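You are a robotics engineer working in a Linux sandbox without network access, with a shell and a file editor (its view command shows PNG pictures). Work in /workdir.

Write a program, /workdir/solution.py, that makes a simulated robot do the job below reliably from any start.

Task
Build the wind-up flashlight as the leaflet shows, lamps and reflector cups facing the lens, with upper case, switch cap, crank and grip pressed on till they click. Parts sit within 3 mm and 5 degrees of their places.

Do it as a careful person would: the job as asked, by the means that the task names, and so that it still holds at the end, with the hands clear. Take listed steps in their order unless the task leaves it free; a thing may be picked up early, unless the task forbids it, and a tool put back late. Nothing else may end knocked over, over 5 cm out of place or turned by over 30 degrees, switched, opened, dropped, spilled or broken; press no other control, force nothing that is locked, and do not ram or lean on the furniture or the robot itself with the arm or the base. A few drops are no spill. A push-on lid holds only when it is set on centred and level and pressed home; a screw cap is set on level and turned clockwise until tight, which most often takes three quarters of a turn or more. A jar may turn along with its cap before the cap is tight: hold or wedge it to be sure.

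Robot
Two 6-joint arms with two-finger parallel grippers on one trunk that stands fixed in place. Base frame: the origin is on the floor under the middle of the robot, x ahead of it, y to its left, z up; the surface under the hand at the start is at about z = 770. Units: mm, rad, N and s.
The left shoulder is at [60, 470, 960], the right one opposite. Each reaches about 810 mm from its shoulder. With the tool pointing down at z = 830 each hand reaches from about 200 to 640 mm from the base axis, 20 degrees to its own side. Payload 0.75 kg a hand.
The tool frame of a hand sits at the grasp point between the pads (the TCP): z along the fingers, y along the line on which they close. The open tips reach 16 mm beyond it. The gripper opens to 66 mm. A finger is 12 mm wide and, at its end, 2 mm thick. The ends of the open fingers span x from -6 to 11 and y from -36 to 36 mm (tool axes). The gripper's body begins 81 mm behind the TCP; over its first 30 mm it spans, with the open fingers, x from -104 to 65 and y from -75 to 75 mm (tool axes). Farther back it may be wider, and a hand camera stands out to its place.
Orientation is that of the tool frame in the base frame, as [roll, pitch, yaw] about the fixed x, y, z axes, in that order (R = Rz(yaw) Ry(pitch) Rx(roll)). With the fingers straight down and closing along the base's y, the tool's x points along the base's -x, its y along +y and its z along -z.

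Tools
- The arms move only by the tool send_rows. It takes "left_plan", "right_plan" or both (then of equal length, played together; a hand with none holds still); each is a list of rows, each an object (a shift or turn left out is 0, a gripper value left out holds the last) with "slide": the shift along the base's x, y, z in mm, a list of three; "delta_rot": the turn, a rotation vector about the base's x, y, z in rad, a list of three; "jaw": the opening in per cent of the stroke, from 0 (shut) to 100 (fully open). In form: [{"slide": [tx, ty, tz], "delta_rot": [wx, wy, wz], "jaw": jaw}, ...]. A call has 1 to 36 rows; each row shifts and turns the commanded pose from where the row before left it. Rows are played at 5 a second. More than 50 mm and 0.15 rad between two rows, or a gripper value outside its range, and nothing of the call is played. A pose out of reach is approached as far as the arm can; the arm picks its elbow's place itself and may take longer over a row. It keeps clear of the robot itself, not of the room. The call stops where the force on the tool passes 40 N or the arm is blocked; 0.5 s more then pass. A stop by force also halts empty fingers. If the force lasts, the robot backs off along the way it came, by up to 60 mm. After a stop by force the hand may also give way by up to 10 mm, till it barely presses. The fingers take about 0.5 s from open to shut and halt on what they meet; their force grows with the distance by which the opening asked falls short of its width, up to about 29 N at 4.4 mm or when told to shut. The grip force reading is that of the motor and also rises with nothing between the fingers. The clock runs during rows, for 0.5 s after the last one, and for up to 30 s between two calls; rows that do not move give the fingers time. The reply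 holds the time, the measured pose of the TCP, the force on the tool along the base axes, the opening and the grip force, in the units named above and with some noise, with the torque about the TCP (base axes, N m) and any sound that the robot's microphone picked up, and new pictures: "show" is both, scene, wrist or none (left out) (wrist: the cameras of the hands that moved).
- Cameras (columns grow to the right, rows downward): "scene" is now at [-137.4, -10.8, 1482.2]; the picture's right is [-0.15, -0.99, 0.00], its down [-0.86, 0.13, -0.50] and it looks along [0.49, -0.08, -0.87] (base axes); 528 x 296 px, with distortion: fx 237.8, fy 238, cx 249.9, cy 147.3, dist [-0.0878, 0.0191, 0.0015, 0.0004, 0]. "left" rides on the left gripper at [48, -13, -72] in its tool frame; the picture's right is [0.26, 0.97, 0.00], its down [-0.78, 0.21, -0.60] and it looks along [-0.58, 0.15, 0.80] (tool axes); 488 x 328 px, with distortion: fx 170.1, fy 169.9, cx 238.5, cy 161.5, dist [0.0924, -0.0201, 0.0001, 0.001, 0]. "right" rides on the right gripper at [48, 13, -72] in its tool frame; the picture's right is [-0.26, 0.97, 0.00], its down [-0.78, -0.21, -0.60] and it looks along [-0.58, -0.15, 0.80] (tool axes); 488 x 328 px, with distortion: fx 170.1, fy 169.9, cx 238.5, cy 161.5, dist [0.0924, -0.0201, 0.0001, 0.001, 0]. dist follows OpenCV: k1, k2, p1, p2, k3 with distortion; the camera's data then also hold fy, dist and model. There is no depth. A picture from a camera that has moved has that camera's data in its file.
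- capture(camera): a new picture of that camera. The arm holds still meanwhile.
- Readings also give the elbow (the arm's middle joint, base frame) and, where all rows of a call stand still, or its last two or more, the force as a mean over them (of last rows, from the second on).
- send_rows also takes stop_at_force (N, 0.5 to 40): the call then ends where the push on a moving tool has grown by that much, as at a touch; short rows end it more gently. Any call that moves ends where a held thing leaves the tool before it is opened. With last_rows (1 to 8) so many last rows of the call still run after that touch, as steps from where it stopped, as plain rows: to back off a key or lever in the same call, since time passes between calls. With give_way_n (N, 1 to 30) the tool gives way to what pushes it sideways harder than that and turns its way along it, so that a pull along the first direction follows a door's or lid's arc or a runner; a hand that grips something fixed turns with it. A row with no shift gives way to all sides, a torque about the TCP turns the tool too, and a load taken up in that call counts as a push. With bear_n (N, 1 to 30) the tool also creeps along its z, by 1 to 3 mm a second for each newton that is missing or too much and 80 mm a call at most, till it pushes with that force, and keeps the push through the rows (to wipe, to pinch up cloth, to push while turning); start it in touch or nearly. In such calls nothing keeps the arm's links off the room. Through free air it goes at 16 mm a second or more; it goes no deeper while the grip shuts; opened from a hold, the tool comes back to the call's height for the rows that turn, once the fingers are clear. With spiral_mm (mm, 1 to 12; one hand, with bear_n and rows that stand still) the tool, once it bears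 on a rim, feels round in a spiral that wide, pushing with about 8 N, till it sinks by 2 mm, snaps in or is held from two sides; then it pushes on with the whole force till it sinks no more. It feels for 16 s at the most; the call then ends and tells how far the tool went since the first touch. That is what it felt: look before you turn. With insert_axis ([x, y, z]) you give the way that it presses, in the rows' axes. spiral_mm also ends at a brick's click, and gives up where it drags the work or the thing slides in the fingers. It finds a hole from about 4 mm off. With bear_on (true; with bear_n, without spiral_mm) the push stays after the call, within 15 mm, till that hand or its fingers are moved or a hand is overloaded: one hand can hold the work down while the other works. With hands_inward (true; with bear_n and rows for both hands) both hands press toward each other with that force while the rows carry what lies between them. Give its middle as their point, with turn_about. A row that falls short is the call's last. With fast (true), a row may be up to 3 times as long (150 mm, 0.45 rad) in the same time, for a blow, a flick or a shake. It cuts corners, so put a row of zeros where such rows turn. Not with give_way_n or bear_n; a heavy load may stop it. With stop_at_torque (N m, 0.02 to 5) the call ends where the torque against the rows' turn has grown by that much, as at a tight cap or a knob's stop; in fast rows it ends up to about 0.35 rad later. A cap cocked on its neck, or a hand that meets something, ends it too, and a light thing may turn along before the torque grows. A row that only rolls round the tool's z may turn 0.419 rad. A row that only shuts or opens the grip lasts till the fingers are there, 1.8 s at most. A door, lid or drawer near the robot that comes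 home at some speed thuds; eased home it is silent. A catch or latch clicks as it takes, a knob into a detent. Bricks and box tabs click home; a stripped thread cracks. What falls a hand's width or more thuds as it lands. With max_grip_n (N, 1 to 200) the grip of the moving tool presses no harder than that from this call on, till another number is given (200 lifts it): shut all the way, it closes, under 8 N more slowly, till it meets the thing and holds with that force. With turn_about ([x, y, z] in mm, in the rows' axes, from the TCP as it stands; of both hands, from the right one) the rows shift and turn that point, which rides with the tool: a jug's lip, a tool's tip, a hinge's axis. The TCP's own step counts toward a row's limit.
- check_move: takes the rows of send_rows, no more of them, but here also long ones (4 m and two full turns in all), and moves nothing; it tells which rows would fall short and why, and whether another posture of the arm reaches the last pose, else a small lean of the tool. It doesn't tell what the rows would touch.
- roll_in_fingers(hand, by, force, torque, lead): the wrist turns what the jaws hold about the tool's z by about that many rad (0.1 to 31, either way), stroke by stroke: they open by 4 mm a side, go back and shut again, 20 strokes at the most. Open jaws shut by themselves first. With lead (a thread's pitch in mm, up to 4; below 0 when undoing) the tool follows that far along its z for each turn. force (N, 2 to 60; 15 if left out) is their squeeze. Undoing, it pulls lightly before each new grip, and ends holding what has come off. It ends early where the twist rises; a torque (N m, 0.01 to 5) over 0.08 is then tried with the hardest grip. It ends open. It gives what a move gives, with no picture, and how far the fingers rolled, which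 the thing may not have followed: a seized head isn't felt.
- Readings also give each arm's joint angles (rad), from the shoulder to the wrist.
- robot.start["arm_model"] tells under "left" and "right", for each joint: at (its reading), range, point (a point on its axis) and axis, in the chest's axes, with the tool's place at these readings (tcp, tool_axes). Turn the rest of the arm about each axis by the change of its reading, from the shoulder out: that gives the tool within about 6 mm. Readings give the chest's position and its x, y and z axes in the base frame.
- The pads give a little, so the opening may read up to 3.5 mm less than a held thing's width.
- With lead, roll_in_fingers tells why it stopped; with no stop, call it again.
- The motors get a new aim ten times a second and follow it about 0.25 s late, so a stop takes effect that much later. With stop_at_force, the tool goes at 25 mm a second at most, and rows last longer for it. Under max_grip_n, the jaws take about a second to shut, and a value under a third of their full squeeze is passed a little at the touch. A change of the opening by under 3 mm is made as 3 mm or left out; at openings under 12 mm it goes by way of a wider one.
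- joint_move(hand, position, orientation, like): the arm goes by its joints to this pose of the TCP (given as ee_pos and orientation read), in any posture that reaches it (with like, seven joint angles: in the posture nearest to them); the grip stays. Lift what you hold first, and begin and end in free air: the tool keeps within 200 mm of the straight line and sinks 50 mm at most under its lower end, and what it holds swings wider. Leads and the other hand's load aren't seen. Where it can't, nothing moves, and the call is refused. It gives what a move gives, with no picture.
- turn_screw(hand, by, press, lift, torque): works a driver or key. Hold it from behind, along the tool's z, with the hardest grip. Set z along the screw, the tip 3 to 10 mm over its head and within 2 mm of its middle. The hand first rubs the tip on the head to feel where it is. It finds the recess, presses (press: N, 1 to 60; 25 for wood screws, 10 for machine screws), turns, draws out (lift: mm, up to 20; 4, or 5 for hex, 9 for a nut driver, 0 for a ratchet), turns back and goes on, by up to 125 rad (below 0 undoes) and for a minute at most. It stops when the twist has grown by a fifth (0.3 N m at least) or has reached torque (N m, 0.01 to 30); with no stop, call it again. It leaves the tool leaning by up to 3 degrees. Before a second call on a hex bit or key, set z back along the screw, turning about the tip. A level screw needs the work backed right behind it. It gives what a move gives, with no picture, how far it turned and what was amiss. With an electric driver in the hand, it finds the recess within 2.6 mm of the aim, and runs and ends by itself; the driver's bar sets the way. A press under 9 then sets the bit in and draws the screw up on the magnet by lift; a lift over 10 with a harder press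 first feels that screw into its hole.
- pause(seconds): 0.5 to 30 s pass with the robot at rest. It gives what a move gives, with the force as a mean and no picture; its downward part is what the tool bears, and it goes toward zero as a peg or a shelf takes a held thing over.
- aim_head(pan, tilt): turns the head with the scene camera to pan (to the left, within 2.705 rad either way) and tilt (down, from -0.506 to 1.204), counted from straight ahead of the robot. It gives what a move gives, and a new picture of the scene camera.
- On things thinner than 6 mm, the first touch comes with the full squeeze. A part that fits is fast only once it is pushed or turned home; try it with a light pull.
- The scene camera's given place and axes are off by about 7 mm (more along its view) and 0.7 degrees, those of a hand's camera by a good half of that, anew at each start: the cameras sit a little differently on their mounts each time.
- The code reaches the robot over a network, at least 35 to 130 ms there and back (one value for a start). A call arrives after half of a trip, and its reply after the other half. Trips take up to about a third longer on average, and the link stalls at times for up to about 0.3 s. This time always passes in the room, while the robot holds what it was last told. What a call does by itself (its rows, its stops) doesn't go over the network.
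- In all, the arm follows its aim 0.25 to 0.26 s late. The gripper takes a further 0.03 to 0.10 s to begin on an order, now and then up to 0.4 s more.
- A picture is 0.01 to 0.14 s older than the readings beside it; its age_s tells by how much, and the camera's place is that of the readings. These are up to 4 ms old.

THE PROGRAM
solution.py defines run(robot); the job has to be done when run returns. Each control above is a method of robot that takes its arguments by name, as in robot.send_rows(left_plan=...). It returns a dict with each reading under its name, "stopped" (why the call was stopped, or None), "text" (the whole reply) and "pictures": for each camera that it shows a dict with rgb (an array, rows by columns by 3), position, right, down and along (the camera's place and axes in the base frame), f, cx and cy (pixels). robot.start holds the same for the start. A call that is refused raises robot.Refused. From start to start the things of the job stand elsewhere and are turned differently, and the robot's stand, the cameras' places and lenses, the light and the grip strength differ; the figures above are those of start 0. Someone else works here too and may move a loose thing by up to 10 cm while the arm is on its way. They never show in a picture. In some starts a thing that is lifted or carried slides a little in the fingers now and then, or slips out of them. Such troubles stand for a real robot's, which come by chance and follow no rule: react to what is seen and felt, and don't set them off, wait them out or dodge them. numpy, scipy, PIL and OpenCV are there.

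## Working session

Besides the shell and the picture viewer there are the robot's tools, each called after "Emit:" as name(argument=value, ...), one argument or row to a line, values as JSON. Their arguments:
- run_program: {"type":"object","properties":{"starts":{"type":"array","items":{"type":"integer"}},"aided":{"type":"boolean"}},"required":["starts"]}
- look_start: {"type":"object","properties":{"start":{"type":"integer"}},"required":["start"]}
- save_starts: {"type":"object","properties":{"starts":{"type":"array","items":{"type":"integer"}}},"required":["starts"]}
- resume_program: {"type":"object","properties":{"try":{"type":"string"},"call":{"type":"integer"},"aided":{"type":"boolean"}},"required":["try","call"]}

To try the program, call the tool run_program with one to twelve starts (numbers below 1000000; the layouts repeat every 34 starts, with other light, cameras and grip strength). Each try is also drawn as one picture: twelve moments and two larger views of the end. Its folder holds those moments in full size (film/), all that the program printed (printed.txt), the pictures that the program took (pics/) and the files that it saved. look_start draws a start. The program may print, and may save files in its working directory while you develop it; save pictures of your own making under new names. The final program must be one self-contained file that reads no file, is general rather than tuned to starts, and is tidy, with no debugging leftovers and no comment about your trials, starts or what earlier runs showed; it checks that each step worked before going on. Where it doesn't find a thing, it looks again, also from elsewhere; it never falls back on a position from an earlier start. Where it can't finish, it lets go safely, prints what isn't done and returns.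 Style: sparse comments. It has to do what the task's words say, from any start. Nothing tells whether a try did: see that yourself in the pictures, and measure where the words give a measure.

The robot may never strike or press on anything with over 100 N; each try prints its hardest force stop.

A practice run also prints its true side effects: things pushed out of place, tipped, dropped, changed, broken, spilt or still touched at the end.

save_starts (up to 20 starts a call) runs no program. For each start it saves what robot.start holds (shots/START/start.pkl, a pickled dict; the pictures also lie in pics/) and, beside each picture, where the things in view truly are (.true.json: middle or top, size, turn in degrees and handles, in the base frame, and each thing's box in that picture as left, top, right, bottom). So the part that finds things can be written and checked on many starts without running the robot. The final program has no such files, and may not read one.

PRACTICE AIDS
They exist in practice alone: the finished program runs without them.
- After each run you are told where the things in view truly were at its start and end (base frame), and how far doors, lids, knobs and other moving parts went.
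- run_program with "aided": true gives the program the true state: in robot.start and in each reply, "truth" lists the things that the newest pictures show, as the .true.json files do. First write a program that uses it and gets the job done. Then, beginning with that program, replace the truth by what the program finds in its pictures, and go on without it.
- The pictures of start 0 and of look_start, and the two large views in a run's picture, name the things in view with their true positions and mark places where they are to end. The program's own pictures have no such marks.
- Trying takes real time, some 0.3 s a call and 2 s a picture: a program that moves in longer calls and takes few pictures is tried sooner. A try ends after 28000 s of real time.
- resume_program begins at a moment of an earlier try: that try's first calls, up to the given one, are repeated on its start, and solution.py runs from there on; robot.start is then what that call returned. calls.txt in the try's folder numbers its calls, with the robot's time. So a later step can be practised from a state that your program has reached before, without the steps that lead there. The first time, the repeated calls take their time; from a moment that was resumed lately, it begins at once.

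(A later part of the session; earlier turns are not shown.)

```bash
cd /workdir && ls && wc -l src/*.py && cat solution.py && cat rig.py
```

```text
__pycache__
bench.pkl
boot.py
calib_bench.py
calib_bench2.py
calib_case.py
calib_finger.py
calib_parts.py
case_cal.pkl
crops.py
dev.py
e1.py
e10.py
e2.py
e3.py
e4.py
e5.py
e6.py
e7.py
e8.py
e9.py
ed.py
findcase.py
fingers.pkl
kin.py
kinfit.py
layouts.json
lib0.py
lint.py
lq.sh
lv.py
mat.py
mont.py
off.py
pics
pm.py
rig.py
runs
shots
solution.py
src
src_032
src_035b
src_041
src_044
src_ctx13a
src_ctx6
src_old
start0
t1.py
t10.py
t11.py
t12.py
t13.py
t14.py
t15.py
t16.py
t17.py
t18.py
t19.py
t2.py
t20.py
t21.py
t22.py
t23.py
t24.py
t25.py
t26.py
t27.py
t28.py
t29.py
t3.py
t30.py
t31.py
t32.py
t33.py
t34.py
t35.py
t36.py
t37.py
t38.py
t39.py
t4.py
t40.py
t41.py
t42.py
t43.py
t44.py
t45.py
t46.py
t47.py
t48.py
t49.py
t5.py
t50.py
t51.py
t52.py
t53.py
t54.py
t55.py
t56.py
t57.py
t58.py
t59.py
t6.py
t60.py
t61.py
t62.py
t63.py
t64.py
t65.py
t66.py
t67.py
t68.py
t69.py
t7.py
t70.py
t71.py
t8.py
t8b.py
t9.py
tab.py
up.py
v
views.pkl
xp.py
    84 src/a_geom.py
   127 src/b_shape.py
   292 src/c_view.py
   182 src/d_models.py
   128 src/e_kinematics.py
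   234 src/f_arm.py
   264 src/g_plan.py
   252 src/h_search.py
   702 src/i_job.py
  2265 total
[ctx8] started Dec31 01:48. i_job rewritten (untested at start). harness = rig.py (logs to log.txt, ovN.png, sK.pkl)
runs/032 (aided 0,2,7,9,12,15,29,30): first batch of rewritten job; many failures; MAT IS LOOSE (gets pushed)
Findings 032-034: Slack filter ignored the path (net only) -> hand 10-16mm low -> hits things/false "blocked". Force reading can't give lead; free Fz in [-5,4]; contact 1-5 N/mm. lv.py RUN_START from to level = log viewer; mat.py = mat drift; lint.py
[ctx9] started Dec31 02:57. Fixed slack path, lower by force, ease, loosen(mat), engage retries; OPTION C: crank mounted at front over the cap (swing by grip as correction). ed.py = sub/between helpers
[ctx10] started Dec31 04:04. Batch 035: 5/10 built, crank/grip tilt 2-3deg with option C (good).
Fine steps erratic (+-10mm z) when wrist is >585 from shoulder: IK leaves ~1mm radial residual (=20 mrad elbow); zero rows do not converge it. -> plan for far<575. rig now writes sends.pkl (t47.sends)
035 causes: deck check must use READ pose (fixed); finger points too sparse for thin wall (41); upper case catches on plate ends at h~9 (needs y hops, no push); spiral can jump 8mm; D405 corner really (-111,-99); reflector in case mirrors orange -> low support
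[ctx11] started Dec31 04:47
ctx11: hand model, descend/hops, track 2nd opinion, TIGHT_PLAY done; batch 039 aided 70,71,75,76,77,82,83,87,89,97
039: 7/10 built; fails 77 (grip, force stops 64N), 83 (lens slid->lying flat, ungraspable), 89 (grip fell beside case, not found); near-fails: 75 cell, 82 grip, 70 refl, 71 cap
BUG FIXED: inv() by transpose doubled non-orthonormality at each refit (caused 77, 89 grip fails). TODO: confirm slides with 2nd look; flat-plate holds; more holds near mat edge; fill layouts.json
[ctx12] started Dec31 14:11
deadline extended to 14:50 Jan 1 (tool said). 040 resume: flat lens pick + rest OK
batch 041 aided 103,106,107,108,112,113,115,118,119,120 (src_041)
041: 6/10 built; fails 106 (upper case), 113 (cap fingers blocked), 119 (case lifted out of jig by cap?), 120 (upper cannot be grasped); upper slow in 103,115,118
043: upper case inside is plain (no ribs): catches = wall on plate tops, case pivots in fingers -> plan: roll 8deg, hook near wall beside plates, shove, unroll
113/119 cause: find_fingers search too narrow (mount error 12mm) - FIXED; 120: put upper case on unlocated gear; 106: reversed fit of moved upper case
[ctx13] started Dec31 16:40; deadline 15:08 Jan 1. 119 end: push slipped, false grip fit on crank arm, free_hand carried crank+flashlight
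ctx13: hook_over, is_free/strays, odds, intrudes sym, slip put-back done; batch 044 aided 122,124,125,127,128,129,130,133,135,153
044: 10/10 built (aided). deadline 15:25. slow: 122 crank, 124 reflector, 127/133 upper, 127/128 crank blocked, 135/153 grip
import sys; sys.path.insert(0,'/workdir'); import rig
def run(robot): rig.start(robot)
import os; os.environ['OMP_NUM_THREADS']='1'; os.environ['OPENBLAS_NUM_THREADS']='1'
import dev, functools, traceback, resource
from dev import *
cv2.setNumThreads(1)
class G: f=None; depth=0; ims=[]; b=None; robot=None; part=None; low=[]; shots=[]; t0=time.time(); L=None
def log(*a):
    if G.f is None: G.f=open('log.txt','a')
    print('%4d '%(G.robot.n if G.robot else 0)+' '*G.depth+' '.join(str(x) for x in a),file=G.f,flush=True)
def f1(v,d=1): return ','.join('%.*f'%(d,x) for x in np.ravel(v))
def pstr(p):
    if p.pose is None: return p.name+'@None'
    return '%s@%s t%.0f'%(p.name,f1(p.centre),angle(p.pose[:3,2],EZ)/DEG)
class Count:
    def __init__(s,r,n=0):
        s.r=r; s.n=n; s.start=r.start; s.Refused=r.Refused; s.truth={}
        if n: s.start={**r.start,'pictures':pickle.load(open('/workdir/shots/0/start.pkl','rb'))['pictures']}
    def __getattr__(s,k):
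        f=getattr(s.r,k)
        def g(*a,**kw):
            s.n+=1; r=f(*a,**kw)
            pickle.dump((s.n,k,kw,{x:y for x,y in r.items() if x not in('pictures','truth','text')},'out of reach' in r['text']),open('sends.pkl','ab'))
            if r.get('truth') and r.get('pictures'):
                s.truth={}
                for t in r['truth']: s.truth.setdefault(t['name'],[]).append(t)
            return r
        return g
def true_of(p):
    l=G.robot.truth.get(TNAME.get(p.name),[])
    if not l or G.L is None: return ''
    B=inv(case_of(G.L)); ref=p.centre if p.pose is not None else np.zeros(3)
    t=min(l,key=lambda t:norm(apply(B,t['centre'])-ref))
    return ' TRUE %s t%s y%s'%(f1(apply(B,t['centre'])),t.get('tilt'),t.get('yaw'))
def show(v):
    if isinstance(v,Part): return pstr(v)
    if isinstance(v,Arm): return v.name
    if isinstance(v,np.ndarray) and v.shape==(4,4): return 'T(%s l%.0f)'%(f1(v[:3,3]),min(angle(v[:3,2],EZ),angle(v[:3,2],-EZ))/DEG)
    if isinstance(v,np.ndarray) and v.size<=6: return f1(v)
    if isinstance(v,(bool,np.bool_)): return str(v)
    if isinstance(v,(float,int)): return '%.2f'%v
    if isinstance(v,Fit): return 'fit(%.2f n%d %s)'%(v.support,v.count,show(v.T))
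    if v is None: return '-'
    return '.'
def traced(cls,name,after=None):
    f=getattr(cls,name)
    @functools.wraps(f)
    def g(self,*a,**k):
        log('>',name,*[show(v) for v in a]); G.depth+=1
        try: r=f(self,*a,**k)
        except Exception as e:
            G.depth-=1; log('!',name,repr(e)[:200]); raise
        G.depth-=1
        if r is not None and show(r)!='.' or after: log('<',name,show(r),after(self,*a) if after else '')
        return r
    setattr(cls,name,g)
def state(self,p,*a): return pstr(p)+true_of(p)+(' mis '+f1(p.misplacement()) if p.is_on_case() else '')
for n in 'calibrate survey close_views grasp carry let_go put_down insert descend hook_over is_free press move make_room review swing_crank rest_crank withdraw in_hand confirms'.split(): traced(Builder,n)
for n in 'track inspect seek'.split(): traced(Builder,n,state)
traced(Builder,'take_stock',lambda s,*a:'\n'+'\n'.join('        '+pstr(p)+'   was '+(f1(true_part(G.L,p.name)[0]) if G.L is not None and true_part(G.L,p.name)[0] is not None else '?') for p in s.parts))
for n in 'push feel_round'.split(): traced(Arm,n)
traced(Arm,'lower',lambda s,*a:'F%.0f'%s.force)
traced(Arm,'find_fingers')
_send=Arm.send
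def send(self,steps,*a,**o):
    try: return _send(self,steps,*a,**o)
    finally:
        r=self.reply; txt=' | '.join(l[:160] for l in r['text'].split('\n') if l and not l.startswith(('left_','right_','time','chest','head pan','truth','left joints','right joints','stops so far')))
        fr=sys._getframe(1); names=[]
        while fr.f_code.co_filename.endswith('f_arm.py'): names.append(fr.f_code.co_name); fr=fr.f_back
        log('  .',self.name[0],names[-1] if names else '',len(steps),'pad',f1(apply(self.pose,PAD)),'w%.1f'%self.width,'F'+f1(r[self.name+'_contact_force'],0),txt,('STOP '+r['stopped']) if r['stopped'] else '')
Arm.send=send
def picture(part,fit,view,tag):
    w=max(70,part.kind.radius*2.6*view.f/norm(view.pose[:3,3]-apply(fit.T,part.kind.middle)))
    G.ims.append(overlay(view,[(part.kind.shape,fit.T)],view.see(apply(fit.T,part.kind.middle)),(w,w),160/w,'%d %s %.2f'%(G.robot.n,tag[:6],fit.support),gamma=.75))
    k=(len(G.ims)-1)//60; sheet(G.ims[k*60:],10,'ov%d.png'%k)
    if len(G.ims)%60==0: G.ims[:]=[None]*len(G.ims)
def owner(shape):
    ps=[p for p in G.b.kit.values() if p.kind.shape is shape]
    return ps[0] if ps else None
_hunt=dev.hunt
def hunt(views,shape,T,info,*a,**k):
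    fit=_hunt(views,shape,T,info,*a,**k); p=G.b and owner(shape)
    fr=sys._getframe(1)
    while fr.f_code.co_name in('fit','<listcomp>','<genexpr>','fit_held'): fr=fr.f_back
    c=fr.f_code.co_name
    if p:
        log('  ~',c,p.name,'sup %.2f/%.2f n%d'%(fit.support,p.kind.plain,fit.count),'d',f1(gap(fit.T@shift(*p.kind.middle),T@shift(*p.kind.middle))*U),'at',f1(apply(fit.T,p.kind.middle)),'t%.1f'%(angle(fit.T[:3,2],EZ)/DEG),true_of(G.part) if G.part and G.part.kind is p.kind else '')
        if p.kind is not LOWER_CASE and c!='take_stock': picture(p,fit,views[0],c)
    else: log('  ~',c,'score %.2f'%fit.score,f1(gap(fit.T,T)*U))
    return fit
dev.hunt=hunt
def fitted(name):
    f=getattr(dev,name)
    def g(kind,views,*a,**k):
        r=f(kind,views,*a,**k); fit=r[0] if isinstance(r,tuple) else r; p=owner(kind.shape)
        log('  ~',name,p.name,'none' if fit is None else 'sup %.2f/%.2f n%d at %s t%.0f'%(fit.support,kind.plain,fit.count,f1(apply(fit.T,kind.middle)),angle(fit.T[:3,2],EZ)/DEG),'odds %.2f'%r[1] if isinstance(r,tuple) else '')
        if fit is not None and sys._getframe(1).f_code.co_name=='inspect': picture(p,fit,views[0],name)
        return r
    setattr(dev,name,g)
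for n in 'locate right_way_round find'.split(): fitted(n)
_pv=Builder.place_view
def place_view(self,arm,shot,*a,**k):
    v,s=_pv(self,arm,shot,*a,**k)
    if G.keep:
        pic={**shot[0],'rgb':None}
        pickle.dump(dict(n=G.robot.n,arm=arm.name,shot=(pic,*shot[1:]),png=cv2.imencode('.png',np.asarray(shot[0]['rgb']))[1],pose=v.pose,tool=arm.calibration.tool(shot[1]),mount=arm.mount,gains=arm.gains,score=s,truth=G.robot.truth,parts=[(p.pose,p.built) for p in self.kit.values()],held=self.held and (self.held[0].name,*self.held[1:])),open('views.pkl','ab'))
    return v,s
G.keep=True
_lo=Builder.loosen
def loosen(self,mm):
    if mm>2: log('LOOSEN',mm)
    _lo(self,mm)
Builder.loosen=loosen
Builder.place_view=place_view
def save(b,name):
    st=dict(calls=G.robot.n,L=G.L,parts=[(p.pose,p.built,p.snapped,p.felt) for p in b.kit.values()],active=b.active and b.active.name,arms=[{k:v for k,v in a.__dict__.items() if k not in('robot','calibration','slack','reply')}|dict(cal=a.calibration.__dict__,slack=a.slack.__dict__) for a in b.arms])
    pickle.dump(st,open(name+'.pkl','wb')); log('SAVED',name,G.robot.n)
def load(b,st):
    for p,s in zip(b.kit.values(),st['parts']): p.pose,p.built,p.snapped,p.felt=(*s,False)[:4]
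    for a,d in zip(b.arms,st['arms']):
        a.calibration.__dict__.update(d.pop('cal')); a.slack.__dict__.update(d.pop('slack')); a.__dict__.update(d)
        if a.name==st['active']: b.active=a
_build=Builder.build
def build(self,part):
    save(self,'s%d'%self.parts.index(part)); G.part=part; n=G.robot.n
    log('==== BUILD',part.name,'robot time %.0f'%self.active.time,'real %.0f'%(time.time()-G.t0),'cpu %.0f'%time.process_time(),'MB',resource.getrusage(0).ru_maxrss//1024)
    _build(self,part); log('==== DONE',state(self,part)); G.summary.append('%s:%d'%(part.name.replace(' ','')[:4],G.robot.n-n))
G.summary=[]
Builder.build=build
_rest=Builder.rest_crank
def rest_crank(self): save(self,'s13'); G.part=self.kit['crank']; _rest(self)
Builder.rest_crank=rest_crank
_init=Builder.__init__
def init(self,robot): _init(self,robot); G.b=self
Builder.__init__=init
def _print(*a): log('PRINT',*a); print(*[str(x)[:100] for x in a])
dev.print=_print
def start(robot):
    G.robot=Count(robot)
    if robot.start.get('truth'): G.L=int(truth_of(robot))
    else:
        d=os.getcwd().split('start')[-1].split('/')[0]
        G.L=int(d)%34 if d.isdigit() else None
    log('layout',G.L,os.getcwd())
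    try: dev.run(G.robot)
    except Exception: log(traceback.format_exc()); print(traceback.format_exc()[-600:])
    print(' '.join(G.summary),'calls',G.robot.n,'real %.0f cpu %.0f'%(time.time()-G.t0,time.process_time()))
def resume(robot,fn,body=None):
    st=pickle.load(open(fn,'rb')); G.robot=Count(robot,st['calls']); G.L=st['L']; b=Builder(G.robot); load(b,st)
    try:
        if body: body(b)
        else:
            for p in b.parts:
                if not p.built:
                    if p.kind is UPPER_CASE: b.review()
                    b.build(p)
            b.rest_crank()
    except Exception: log(traceback.format_exc()); print(traceback.format_exc()[-600:])
    b.withdraw()
    print(' '.join(G.summary),'calls',G.robot.n,'real %.0f cpu %.0f'%(time.time()-G.t0,time.process_time()))
def views_of(run):
    f=open('/workdir/runs/%s/views.pkl'%run,'rb'); out=[]
    while True:
        try: out.append(pickle.load(f))
        except EOFError: return out
def view_from(e):
    v=View({**e['shot'][0],'rgb':cv2.imdecode(e['png'],1)},e['gains']); v.pose=e['pose']; v.bodies=[(Shape(fingers(e['shot'][2]),50),inv(e['mount']))]; return v
```

```bash
cd /workdir && cat src/a_geom.py src/b_shape.py src/c_view.py
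```

```text
from contextlib import suppress
from copy import copy, deepcopy
from itertools import islice

import cv2
import numpy as np
from numpy.linalg import inv
from scipy.linalg import block_diag
from scipy.spatial.transform import Rotation

DEG = np.pi / 180
EX, EY, EZ = np.eye(3)


# ---------------------------------------------------------------- geometry

def norm(v):
    return float(np.linalg.norm(v))


def unit(v):
    v = np.asarray(v, float)
    return v / (np.linalg.norm(v, axis=-1, keepdims=True) + 1e-12)


def rot(w):
    return cv2.Rodrigues(np.asarray(w, float))[0]


def rotvec(R):
    return Rotation.from_matrix(R).as_rotvec()


def frame(R=None, p=(0, 0, 0)):
    T = np.eye(4)
    if R is not None:
        T[:3, :3] = R
    T[:3, 3] = p
    return T


def shift(x=0.0, y=0.0, z=0.0):
    return frame(None, (x, y, z))


def turn(w):
    return frame(rot(w))


def apply(T, X):
    return np.asarray(X, float) @ T[:3, :3].T + T[:3, 3]


def nudge(T, x):
    """T shifted by x[:3] and turned by x[3:] about its own origin, in outer axes."""
    return frame(rot(x[3:]) @ T[:3, :3], T[:3, 3] + x[:3])


def gap(A, B):
    """The nudge that takes B to A."""
    return np.r_[A[:3, 3] - B[:3, 3], rotvec(A[:3, :3] @ B[:3, :3].T)]


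def align(a, b):
    """The shortest rotation that takes direction a to b."""
    a, b = unit(a), unit(b)
    axis = np.cross(a, b)
    if norm(axis) < 1e-9:
        axis = np.cross(a, EX if abs(a[0]) < 0.9 else EY)
    return rot(unit(axis) * np.arccos(np.clip(a @ b, -1, 1)))


def angle(a, b):
    return float(np.arccos(np.clip(unit(a) @ unit(b), -1, 1)))


def heading(T):
    return np.arctan2(T[1, 0], T[0, 0])


def wrap(a):
    return (a + np.pi) % (2 * np.pi) - np.pi


# ---------------------------------------------------------------- solid models

CORNERS = np.array([[x, y, z] for z in (0, 1) for y in (0, 1) for x in (0, 1)])
BLOCK_EDGES = np.array([(i, i + k) for k in (1, 2, 4) for i in range(8) if not i & k])
BLOCK_FACES = np.array([(0, 2, 6, 4), (1, 3, 7, 5), (0, 1, 5, 4), (2, 3, 7, 6), (0, 1, 3, 2), (4, 5, 7, 6)])
(VOID, TABLE, MAT, WOOD, ORANGE, STEEL, BRASS, GREEN, WHITE, YELLOW, RED, CYAN, BLACK, GREY, GLASS,
 HOLE, FINGER, MIRROR) = range(18)


def box(x, y, z, stuff):
    span = np.array([sorted(x), sorted(y), sorted(z)], float)
    return dict(corners=span[np.arange(3), CORNERS], stuff=stuff)


def rod(radius, z, stuff, at=(0, 0), bore=0.0, axes=None):
    """A cylinder or tube from z[0] to z[1] along the third of axes."""
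    axes = np.eye(3) if axes is None else axes
    return dict(radius=radius, bore=bore, half=abs(z[1] - z[0]) / 2, stuff=stuff, axes=axes,
                centre=axes @ [at[0], at[1], (z[0] + z[1]) / 2])


class Shape:
    """A union of six-sided blocks and cylinders that can be ray-cast and gives its edges."""

    def __init__(self, pieces, step=2.0):
        self.pieces = pieces
        blocks = [p for p in pieces if 'corners' in p]
        rods = [p for p in pieces if 'radius' in p]
        self.stuff = np.array([p['stuff'] for p in blocks + rods])
        self.corners = np.array([p['corners'] for p in blocks]).reshape(-1, 8, 3)
        quad = self.corners[:, BLOCK_FACES]
        normal = unit(np.cross(quad[:, :, 2] - quad[:, :, 0], quad[:, :, 3] - quad[:, :, 1]))
        middle = quad.mean(2)
        outward = ((middle - self.corners.mean(1, keepdims=True)) * normal).sum(-1, keepdims=True)
        self.normal = normal * np.sign(outward)
        self.offset = (self.normal * middle).sum(-1)
        self.radius, self.bore, self.half = (np.array([p[k] for p in rods], float) for k in ('radius', 'bore', 'half'))
        self.centre = np.array([p['centre'] for p in rods]).reshape(-1, 3)
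        self.axes = np.array([p['axes'] for p in rods]).reshape(-1, 3, 3)
        self.points, self.tangents = self.fixed_edges(step)

    def fixed_edges(self, step):
        points, tangents = [], []

        def along(length, least):
            n = max(least, int(length / step))
            return (np.arange(n)[:, None] + 0.5) / n

        for a, b in self.corners[:, BLOCK_EDGES].reshape(-1, 2, 3):
            t = along(norm(b - a), 1)
            points.append(a + t * (b - a))
            tangents.append(np.tile(unit(b - a), (len(t), 1)))
        for c, A, r0, r1, h in zip(self.centre, self.axes, self.radius, self.bore, self.half):
            for r, z in [(r, z) for r in (r0, r1) if r for z in (-h, h)]:
                t = 2 * np.pi * along(2 * np.pi * r, 12)
                points.append(c + r * (np.cos(t) * A[:, 0] + np.sin(t) * A[:, 1]) + z * A[:, 2])
                tangents.append(np.cos(t) * A[:, 1] - np.sin(t) * A[:, 0])
        self.runs = [along(2 * h, 1) * 2 - 1 for h in self.half]
        return np.vstack(points), np.vstack(tangents)

    def edges(self, eye):
        """Points and tangents of the sharp edges, and of the cylinders' outlines as seen from eye."""
        points, tangents = [self.points], [self.tangents]
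        for c, A, r, h, t in zip(self.centre, self.axes, self.radius, self.half, self.runs):
            e = (eye - c) @ A
            spread = np.arccos(min(1.0, r / (np.hypot(e[0], e[1]) + 1e-9)))
            for a in np.arctan2(e[1], e[0]) + np.array([spread, -spread]):
                points.append(c + A @ [r * np.cos(a), r * np.sin(a), 0] + t * h * A[:, 2])
                tangents.append(np.tile(A[:, 2], (len(t), 1)))
        return np.vstack(points), np.vstack(tangents)

    def distance(self, X):
        """About how far points are from the shape; below 0 inside it."""
        blocks = (np.einsum('pfi,ni->npf', self.normal, X) - self.offset).max(-1)
        local = np.einsum('npi,pij->npj', X[:, None] - self.centre, self.axes)
        out = np.hypot(local[..., 0], local[..., 1])
        rods = np.max([out - self.radius, np.where(self.bore > 0, self.bore - out, -np.inf), np.abs(local[..., 2]) - self.half], 0)
        return np.c_[blocks, rods].min(1)

    def cast(self, eye, rays):
        """For each ray: the parameter of its first hit (inf for none), the normal and the stuff there."""
        n = len(rays)
        every = np.arange(n)
        reach, normal, stuff = np.full(n, np.inf), np.zeros((n, 3)), np.zeros(n, int)
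        if len(self.corners):
            slope = (self.normal.transpose(1, 0, 2) @ rays.T).astype(np.float32)
            t = (self.offset - self.normal @ eye).T[..., None].astype(np.float32) / (slope + 1e-12)
            entries = np.where(slope < 0, t, -1e9)
            enter, leave = entries.max(0), np.where(slope < 0, 1e9, t).min(0)
            enter[(enter > leave) | (enter < 0)] = np.inf
            k = enter.argmin(0)
            reach, stuff = enter[k, every].astype(float), self.stuff[k]
            normal = self.normal[k, entries[:, k, every].argmax(0)]
        if len(self.radius):
            o = np.einsum('pi,pij->jp', eye - self.centre, self.axes)[..., None]
            d = self.axes.transpose(2, 0, 1) @ rays.T + 1e-12
            a = d[0] ** 2 + d[1] ** 2
            mid = -(o[0] * d[0] + o[1] * d[1]) / a
            rest = mid ** 2 - (o[0] ** 2 + o[1] ** 2) / a
            outer, inner = (np.sqrt(np.maximum(rest + r[:, None] ** 2 / a, 0)) for r in (self.radius, self.bore))
            level, thick = -o[2] / d[2], self.half[:, None] / np.abs(d[2])
            enter, leave = np.maximum(mid - outer, level - thick), np.minimum(mid + outer, level + thick)
            hollow = np.abs(enter - mid) < inner
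            enter = np.where(hollow, mid + inner, enter)
            enter[(enter >= leave) | (enter < 0)] = np.inf
            k = enter.argmin(0)
            i = every[enter[k, every] < reach]
            k = k[i]
            reach[i], stuff[i] = enter[k, i], self.stuff[len(self.corners) + k]
            local = (o[:, k, 0] + reach[i] * d[:, k, i]).T
            flat = reach[i] == (level - thick)[k, i]
            local = unit(np.where(flat[:, None], local * EZ, local * [1, 1, 0]))
            normal[i] = np.einsum('nij,nj->ni', self.axes[k], local * np.where(hollow[k, i], -1, 1)[:, None])
        return reach, normal, np.where(np.isfinite(reach), stuff, VOID)


def cast(bodies, rays):
    """First hits of rays from the origin on (shape, pose) pairs: depth, normal, stuff, index of the body."""
    n = len(rays)
    depth, normal, stuff, owner = np.full(n, 1e6), np.zeros((n, 3)), np.zeros(n, int), np.full(n, -1)
    for k, (shape, T) in enumerate(bodies):
        t, nrm, st = shape.cast(inv(T)[:3, 3], rays @ T[:3, :3])
        hit = t < depth
        depth[hit], normal[hit], stuff[hit], owner[hit] = t[hit], nrm[hit] @ T[:3, :3].T, st[hit], k
    return depth, normal, stuff, owner


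# ---------------------------------------------------------------- pictures and model fitting

# For each stuff: its two log colour ratios, their spread, and its range of log brightness against the mat's.
LOOKS = {TABLE: (0.07, -0.14, 0.06, -2.2, -0.1), MAT: (-0.22, 0.14, 0.055, -1.4, 0.3), WOOD: (0.2, -0.43, 0.08, -1.5, 0.5),
         ORANGE: (0.58, -0.85, 0.13, -1.5, 0.5), STEEL: (-0.03, 0.0, 0.16, -2.0, 0.7), BRASS: (0.18, -0.65, 0.15, -1.7, 0.5),
         GREEN: (-0.56, -0.48, 0.12, -1.8, 0.3), WHITE: (0.02, -0.08, 0.08, -0.7, 0.8), YELLOW: (0.1, -0.95, 0.15, -1.2, 0.6),
         RED: (0.92, -0.15, 0.12, -1.5, 0.4), CYAN: (-0.7, 0.2, 0.1, -1.3, 0.6), BLACK: (0.0, -0.03, 0.06, -2.6, 0.0),
         GREY: (0.01, -0.04, 0.06, -1.0, 0.7), GLASS: (-0.1, 0.02, 0.12, -0.9, 0.5), HOLE: (0.0, 0.0, 0.3, -3.0, 0.3),
         FINGER: (0.03, -0.09, 0.07, -2.6, -0.5), MIRROR: (-0.08, 0.0, 0.3, -2.5, 0.8)}
MAT_TONE = np.array([5.15, *LOOKS[MAT][:2]])


def tone(rgb):
    """Log brightness and two log colour ratios; shadows change only the first."""
    rgb = np.asarray(rgb, np.float32) + 12
    v = np.log(rgb)
    return np.stack([np.log((rgb[..., 0] + rgb[..., 1] + rgb[..., 2]) / 3), v[..., 0] - v[..., 1], v[..., 2] - v[..., 1]], -1)


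def likeness(tones, stuff):
    """From 0 to 1: how well tones suit a stuff, in any shade and somewhat paler or deeper."""
    u, v, width, dark, bright = LOOKS[stuff]
    light = tones[..., 0] - float(MAT_TONE[0])
    depth = np.clip((tones[..., 1] * u + tones[..., 2] * v) / (u * u + v * v + 1e-6), 0.6, 1.35)
    off = ((tones[..., 1] - depth * u) ** 2 + (tones[..., 2] - depth * v) ** 2) / width ** 2
    return np.exp(-0.5 * (off + ((light - np.clip(light, dark, bright)) / 0.2) ** 2))


def white_balance(picture):
    """Gains that bring the blue mat, which must be in the picture, to its usual colour."""
    tones = tone(cv2.blur(np.asarray(picture['rgb']), (3, 3)))
    blue = tones[(tones[..., 2] - tones[..., 1] > 0.16) & (tones[..., 1] < -0.08) & (tones[..., 2] > -0.08)]
    if len(blue) < 500:
        return None
    lit = blue[blue[:, 0] >= np.median(blue[:, 0])]
    off = MAT_TONE - np.median(lit, 0)
    return np.exp(1.08 * (np.array([off[1], 0, off[2]]) + off[0] - (off[1] + off[2]) / 3))


class View:
    """A picture without lens distortion. pose: the camera in the room; bodies: what rides with it."""
    ZOOM = 2
    maps = {}

    def __init__(self, picture, gains=1.0):
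        rgb = np.asarray(picture['rgb'], np.uint8)
        self.h, self.w = rgb.shape[:2]
        self.f = float(picture['f'])
        self.c = np.array([picture['cx'], picture['cy']]) - 0.5
        key = (self.f, *self.c, self.h, self.w)
        if key not in self.maps:
            K = np.array([[self.f, 0, self.c[0]], [0, picture.get('fy', self.f), self.c[1]], [0, 0, 1]])
            ideal = np.array([[self.f, 0, self.c[0]], [0, self.f, self.c[1]], [0, 0, 1 / self.ZOOM]]) * self.ZOOM
            mx, my = cv2.initUndistortRectifyMap(K, np.array(picture.get('dist', np.zeros(5)), float), None, ideal,
                                                 (self.w * self.ZOOM, self.h * self.ZOOM), cv2.CV_32FC1)
            inside = (mx > 1) & (mx < self.w - 2) & (my > 1) & (my < self.h - 2)
            self.maps[key] = mx, my, inside[::self.ZOOM, ::self.ZOOM]
        mx, my, self.inside = self.maps[key]
        self.fine = cv2.remap(rgb, mx, my, cv2.INTER_CUBIC, borderMode=cv2.BORDER_REPLICATE)
        self.gains = np.float32(gains)
        self.tones = tone(self.fine[::self.ZOOM, ::self.ZOOM] * self.gains)
        self.likenesses, self.slopes = {}, None
        axes = Rotation.from_matrix(np.array([picture[k] for k in ('right', 'down', 'along')]).T).as_matrix()
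        self.pose = frame(axes, picture['position'])
        self.bodies = []

    def pixel(self, P):
        return P[..., :2] / np.maximum(P[..., 2:], 1e-3) * self.f + self.c

    def see(self, X):
        return self.pixel(apply(inv(self.pose), X))

    def rays(self, uv):
        uv = np.asarray(uv, float)
        return np.concatenate([(uv - self.c) / self.f, np.ones(uv.shape[:-1] + (1,))], -1)

    def on_plane(self, uv, z):
        d = self.rays(uv) @ self.pose[:3, :3].T
        return self.pose[:3, 3] + d * (z - self.pose[2, 3]) / np.minimum(d[..., 2:], -1e-3)

    def shows(self, uv):
        i = np.clip(np.rint(uv), 0, [self.w - 1, self.h - 1]).astype(int)
        return self.inside[i[..., 1], i[..., 0]] & (np.abs(i - uv).max(-1) < 1)

    def sample(self, uv):
        m = (np.asarray(uv) * self.ZOOM).astype(np.float32)
        return cv2.remap(self.fine, m, None, cv2.INTER_LINEAR, borderMode=cv2.BORDER_REPLICATE) * self.gains

    def like(self, stuff):
        if stuff not in self.likenesses:
            tones = cv2.GaussianBlur(self.tones, (3, 3), 0.6)
            glare = np.clip((self.fine[::self.ZOOM, ::self.ZOOM, :2].min(-1) - 215.0) / 30, 0, 0.9) * (stuff in (YELLOW, WHITE, RED))
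            self.likenesses[stuff] = np.maximum(likeness(tones, stuff), glare).astype(np.float16)
        return self.likenesses[stuff]

    def suits(self, stuff, uv):
        """The likeness at pixels uv, each row of them to its own stuff."""
        x, y = (np.clip(np.rint(uv[..., k]), 0, n - 1).astype(int) for k, n in enumerate((self.w, self.h)))
        result = np.ones(x.shape, np.float32)
        for s in set(stuff) - {VOID}:
            result[stuff == s] = self.like(s)[y[stuff == s], x[stuff == s]]
        return result


class Outline:
    """The edge points of a shape at pose T that a view shows, with the stuff on their two sides."""

    def __init__(self, view, shape, T, others=()):
        to_cam = inv(view.pose)
        C = to_cam @ T
        X, tangent = shape.edges(inv(C)[:3, 3])
        P = apply(C, X)
        index = np.flatnonzero((P[:, 2] > 20) & view.shows(view.pixel(P)))
        P, tangent = P[index], tangent[index] @ C[:3, :3].T
        uv = view.pixel(P)
        run = tangent[:, :2] - P[:, :2] / P[:, 2:] * tangent[:, 2:]
        normal = unit(run) @ [[0, 1], [-1, 0]]
        bodies = [(shape, C)] + [(s, to_cam @ S) for s, S in others] + view.bodies
        sides = np.array([-0.12, 0.12])[:, None, None] * normal + uv
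        depth, facing, stuff, owner = (a.reshape((2, len(uv)) + a.shape[1:])
                                       for a in cast(bodies, view.rays(sides.reshape(-1, 2))))
        on = (np.abs(depth - P[:, 2]) < 0.018 * P[:, 2]) & (owner == 0)
        step = np.abs(depth[0] - depth[1]) > 0.02 * P[:, 2]
        real = (stuff[0] != stuff[1]) | step | ((facing[0] * facing[1]).sum(-1) < 0.7)
        keep = on.any(0) & real & (depth.min(0) > 0.982 * P[:, 2]) & (np.linalg.norm(run, axis=1) > 0.25)
        flip = ~on[0]
        normal[flip] *= -1
        stuff = np.where(flip, stuff[::-1], stuff)
        self.view = view
        self.index, self.uv, self.normal = index[keep], uv[keep], normal[keep]
        self.X = X[self.index]
        self.inner, self.outer = stuff[:, keep]
        self.border = self.inner != self.outer
        self.length = (np.linalg.norm(run, axis=1) * view.f / P[:, 2])[keep]
        if view.bodies and len(self.uv):
            near = self.uv + np.array([-2.0, 2.0])[:, None, None] * self.normal
            depth, _, stuff, _ = cast(view.bodies, view.rays(near.reshape(-1, 2)))
            hidden = (stuff == FINGER).reshape(2, -1) & (depth.reshape(2, -1) < P[keep, 2] + 3)
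            self.only(~hidden.any(0) | (self.inner == FINGER))

    def only(self, keep):
        for k in ('index', 'uv', 'normal', 'X', 'inner', 'outer', 'border', 'length'):
            setattr(self, k, getattr(self, k)[keep])
        return self

    def agreement(self, uv):
        """How well the colours beside places uv (a row for each point) suit the point's two sides."""
        out = 1.5 * self.normal[:, None]
        inner, outer = self.view.suits(self.inner, uv - out), self.view.suits(self.outer, uv + out)
        return (0.2 + 0.8 * inner) * (0.35 + 0.65 * outer)

    def search(self, uv, reach):
        """Where the picture's edges lie along the normals from uv: offsets, and strengths from 0 to 1."""
        t = np.arange(-reach - 2, reach + 2.01, 0.5)
        line = uv[:, None] + t[:, None] * self.normal[:, None]
        aside = (self.normal @ [[0, 1], [-1, 0]])[:, None] * 0.9
        rgb = sum(self.view.sample(line + s * aside) for s in (-1, 0, 1)) / 3
        change = tone(rgb)
        change = change[:, 3:] - change[:, :-3]
        colour = np.where(self.border, 2.5, 1.0)[:, None]
        power = np.sqrt(change[..., 0] ** 2 + colour ** 2 * (change[..., 1:] ** 2).sum(-1))
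        sharp = np.linalg.norm(rgb[:, 3:] - rgb[:, :-3], axis=-1)
        t = (t[3:] + t[:-3])[1:-1] / 2
        mid = sharp[:, 1:-1]
        peak = (mid >= sharp[:, :-2]) & (mid > sharp[:, 2:])
        power = np.maximum(power[:, 1:-1], np.maximum(power[:, 2:], power[:, :-2]))
        strength = np.where(peak, power ** 2 / (power ** 2 + 0.15 ** 2), 0)
        strength = strength * self.agreement(uv[:, None] + t[:, None] * self.normal[:, None])
        merit = strength * np.sqrt(power) * np.exp(-0.5 * (t / (0.6 * reach + 0.3)) ** 2)
        k = merit.argmax(1)
        i = np.arange(len(k))
        a, b, c = sharp[i, k], sharp[i, k + 1], sharp[i, k + 2]
        return t[k] + 0.25 * np.clip((c - a) / (2 * b - a - c + 1e-6), -1, 1), strength[i, k]


def spread(shift_mm, turn_deg, axes=None):
    """The information matrix of a pose that is known to these sigmas, along the given axes."""
    sigma = np.r_[np.ones(3) * shift_mm, np.ones(3) * turn_deg * DEG]
    A = np.kron(np.eye(2), np.eye(3) if axes is None else axes)
    return A @ np.diag(sigma ** -2.0) @ A.T


def about(info, point):
    """Information on a pose about a point, told about an origin from which the point lies so."""
    lever = np.eye(6)
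    lever[:3, 3:] = np.cross(np.eye(3), point).T
    return lever.T @ info @ lever


def edge_rows(outline, T):
    """Pixel places of an outline's points for the pose T, and their change along the normals with a nudge."""
    view = outline.view
    W = apply(T, outline.X)
    P = apply(inv(view.pose), W)
    n = outline.normal
    g = np.c_[n, -(n * P[:, :2]).sum(1) / P[:, 2]] * view.f / P[:, 2:] @ view.pose[:3, :3].T
    return view.pixel(P), np.c_[g, np.cross(W - T[:3, 3], g)]


class Fit:
    """Refines the pose of a shape so that its edges lie on those in the views, where bright things bloom a little.

    score: the share of the edges that are found; support: the same, but high only if they are found on all sides."""

    def __init__(self, views, shape, T, info, others=(), reaches=(5, 3, 2, 1.5), prior=None):
        prior = T if prior is None else prior
        self.info, self.score, self.support, self.count = info, 0.0, 0.0, 0
        drawn, outlines = None, []
        for reach in reaches:
            if drawn is None or norm(gap(T, drawn) * [1, 1, 1, 25, 25, 25]) > 1.0:
                drawn = T
                outlines = [o for o in (Outline(v, shape, T, others) for v in views) if len(o.uv) > 3]
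            if not outlines:
                break
            rows, offsets, strengths = [], [], []
            for o in outlines:
                uv, J = edge_rows(o, T)
                offset, strength = o.search(uv, reach)
                rows.append(J)
                offsets.append(offset)
                strengths.append(strength)
            J, offset, strength = np.vstack(rows), np.concatenate(offsets), np.concatenate(strengths)
            worth = np.concatenate([np.where(o.border, 1.0, 0.4) * np.minimum(o.length, 1.5) for o in outlines])
            J = np.c_[J, np.concatenate([o.border for o in outlines])]
            known = block_diag(info, 0.4 ** -2)
            x, away = np.zeros(7), np.r_[gap(T, prior), 0]
            for width in np.array([1.0, 0.6, 0.4, 0.3, 0.25]) * reach:
                w = 0.3 * worth * strength / (1 + ((offset - J @ x) / width) ** 2) ** 2 / (0.35 + 0.25 * reach) ** 2
                H = known + J.T @ (w[:, None] * J)
                x = np.linalg.solve(H, J.T @ (w * offset) - known @ away)
            self.info = H[:6, :6] - np.outer(H[6, :6], H[6, :6]) / H[6, 6]
            T = nudge(T, x[:6])
            self.hits = strength * np.exp(-0.5 * ((offset - J @ x) / 0.6) ** 2)
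            self.count, self.score = float(worth.sum()), float(worth @ self.hits / worth.sum())
        if self.count and outlines:
            sides = np.concatenate([8 * k + 4 * ((o.outer == HOLE) | (o.inner == HOLE)) + (o.normal > 0) @ [1, 2]
                                    for k, o in enumerate(outlines)])
            weight = np.bincount(sides, worth)
            rates = (np.bincount(sides, worth * self.hits) + 0.5 * self.score + 1e-6) / (weight + 0.5)
            self.support = float(np.exp(np.average(np.log(rates), weights=np.sqrt(weight))))
        self.T, self.outlines = T, outlines


def slide(outline, radius, step=1.5, count=1):
    """The best shifts of an outline across its picture, as (score, shift in pixels)."""
    view = outline.view
    if view.slopes is None:
        t = cv2.GaussianBlur(view.tones, (0, 0), 0.8) * np.float32([1, 2.5, 2.5])
        gx, gy = (cv2.Sobel(t, -1, 1 - k, k, scale=0.25) for k in (0, 1))
        xx, xy, yy = ((a * b).sum(-1) for a, b in ((gx, gx), (gx, gy), (gy, gy)))
        turns = [(np.float32(np.cos(a)), np.float32(np.sin(a))) for a in np.arange(8) * np.pi / 8]
        power = np.sqrt(np.abs([xx * c * c + 2 * xy * c * s + yy * s * s for c, s in turns]))
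        power = np.maximum(power - 0.5 * np.roll(power, 4, 0), 0)
        view.slopes = (power / (power + 0.15) * view.inside).astype(np.float16)
    outline = copy(outline).only(np.linspace(0, len(outline.uv) - 1, min(len(outline.uv), 150)).astype(int))
    bins = np.rint(np.arctan2(outline.normal[:, 1], outline.normal[:, 0]) * 8 / np.pi).astype(int) % 8
    t = np.arange(-radius, radius + 0.01, step)
    uv = (outline.uv[:, None] + np.stack(np.meshgrid(t, t), -1).reshape(-1, 2)).astype(np.float32)
    x, y = (np.clip(np.rint(uv[..., k]), 0, n - 1).astype(int) for k, n in enumerate((view.w, view.h)))
    worth = np.where(outline.border, 1.0, 0.3)
    score = (worth / worth.sum()) @ (view.slopes[bins[:, None], y, x] * outline.agreement(uv))
    score = score.reshape(len(t), len(t)).astype(np.float32)
    peaks = np.argwhere(score >= cv2.dilate(score, np.ones((3, 3))))
    best = sorted(peaks, key=lambda p: -score[p[0], p[1]])[:count]
    return [(float(score[i, j]), np.array([t[j], t[i]])) for i, j in best]


def hunt(views, shape, T, info, others=(), tries=1):
    """A fit from a rough pose: it starts from several likely poses, each slid to where it suits a view best."""
    doubt = inv(info)
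    draws = np.random.default_rng(0).multivariate_normal(np.zeros(6), doubt, tries)
    draws[0] = 0
    starts = []
    for k, x in enumerate(draws):
        S = nudge(T, x)
        outline = Outline(views[k % len(views)], shape, S, others)
        if len(outline.uv) < 8:
            continue
        middle = apply(S, outline.X.mean(0))
        to_cam = inv(outline.view.pose)
        P = apply(to_cam, middle)
        H = np.c_[np.eye(2), -P[:2] / P[2]] * outline.view.f / P[2] @ to_cam[:3, :3]
        H = H @ np.c_[np.eye(3), np.cross(np.eye(3), middle - S[:3, 3]).T]
        blur = H @ doubt @ H.T
        radius = np.clip(3 * np.sqrt(np.linalg.eigvalsh(blur)[-1]), 3, 60)
        centre = -H @ x
        outline.uv = outline.uv + centre
        score, d = slide(outline, radius, max(1.5, radius / 16))[0]
        starts.append((score, nudge(S, doubt @ H.T @ np.linalg.solve(blur, d + centre))))
    starts = [S for _, S in sorted(starts, key=lambda s: -s[0])[:(tries + 3) // 4]] or [T]
    fits = [Fit(views, shape, S, info, others, (6, 4, 3, 2, 1.5), T) for S in starts]
    return max(fits, key=lambda f: f.score)
```

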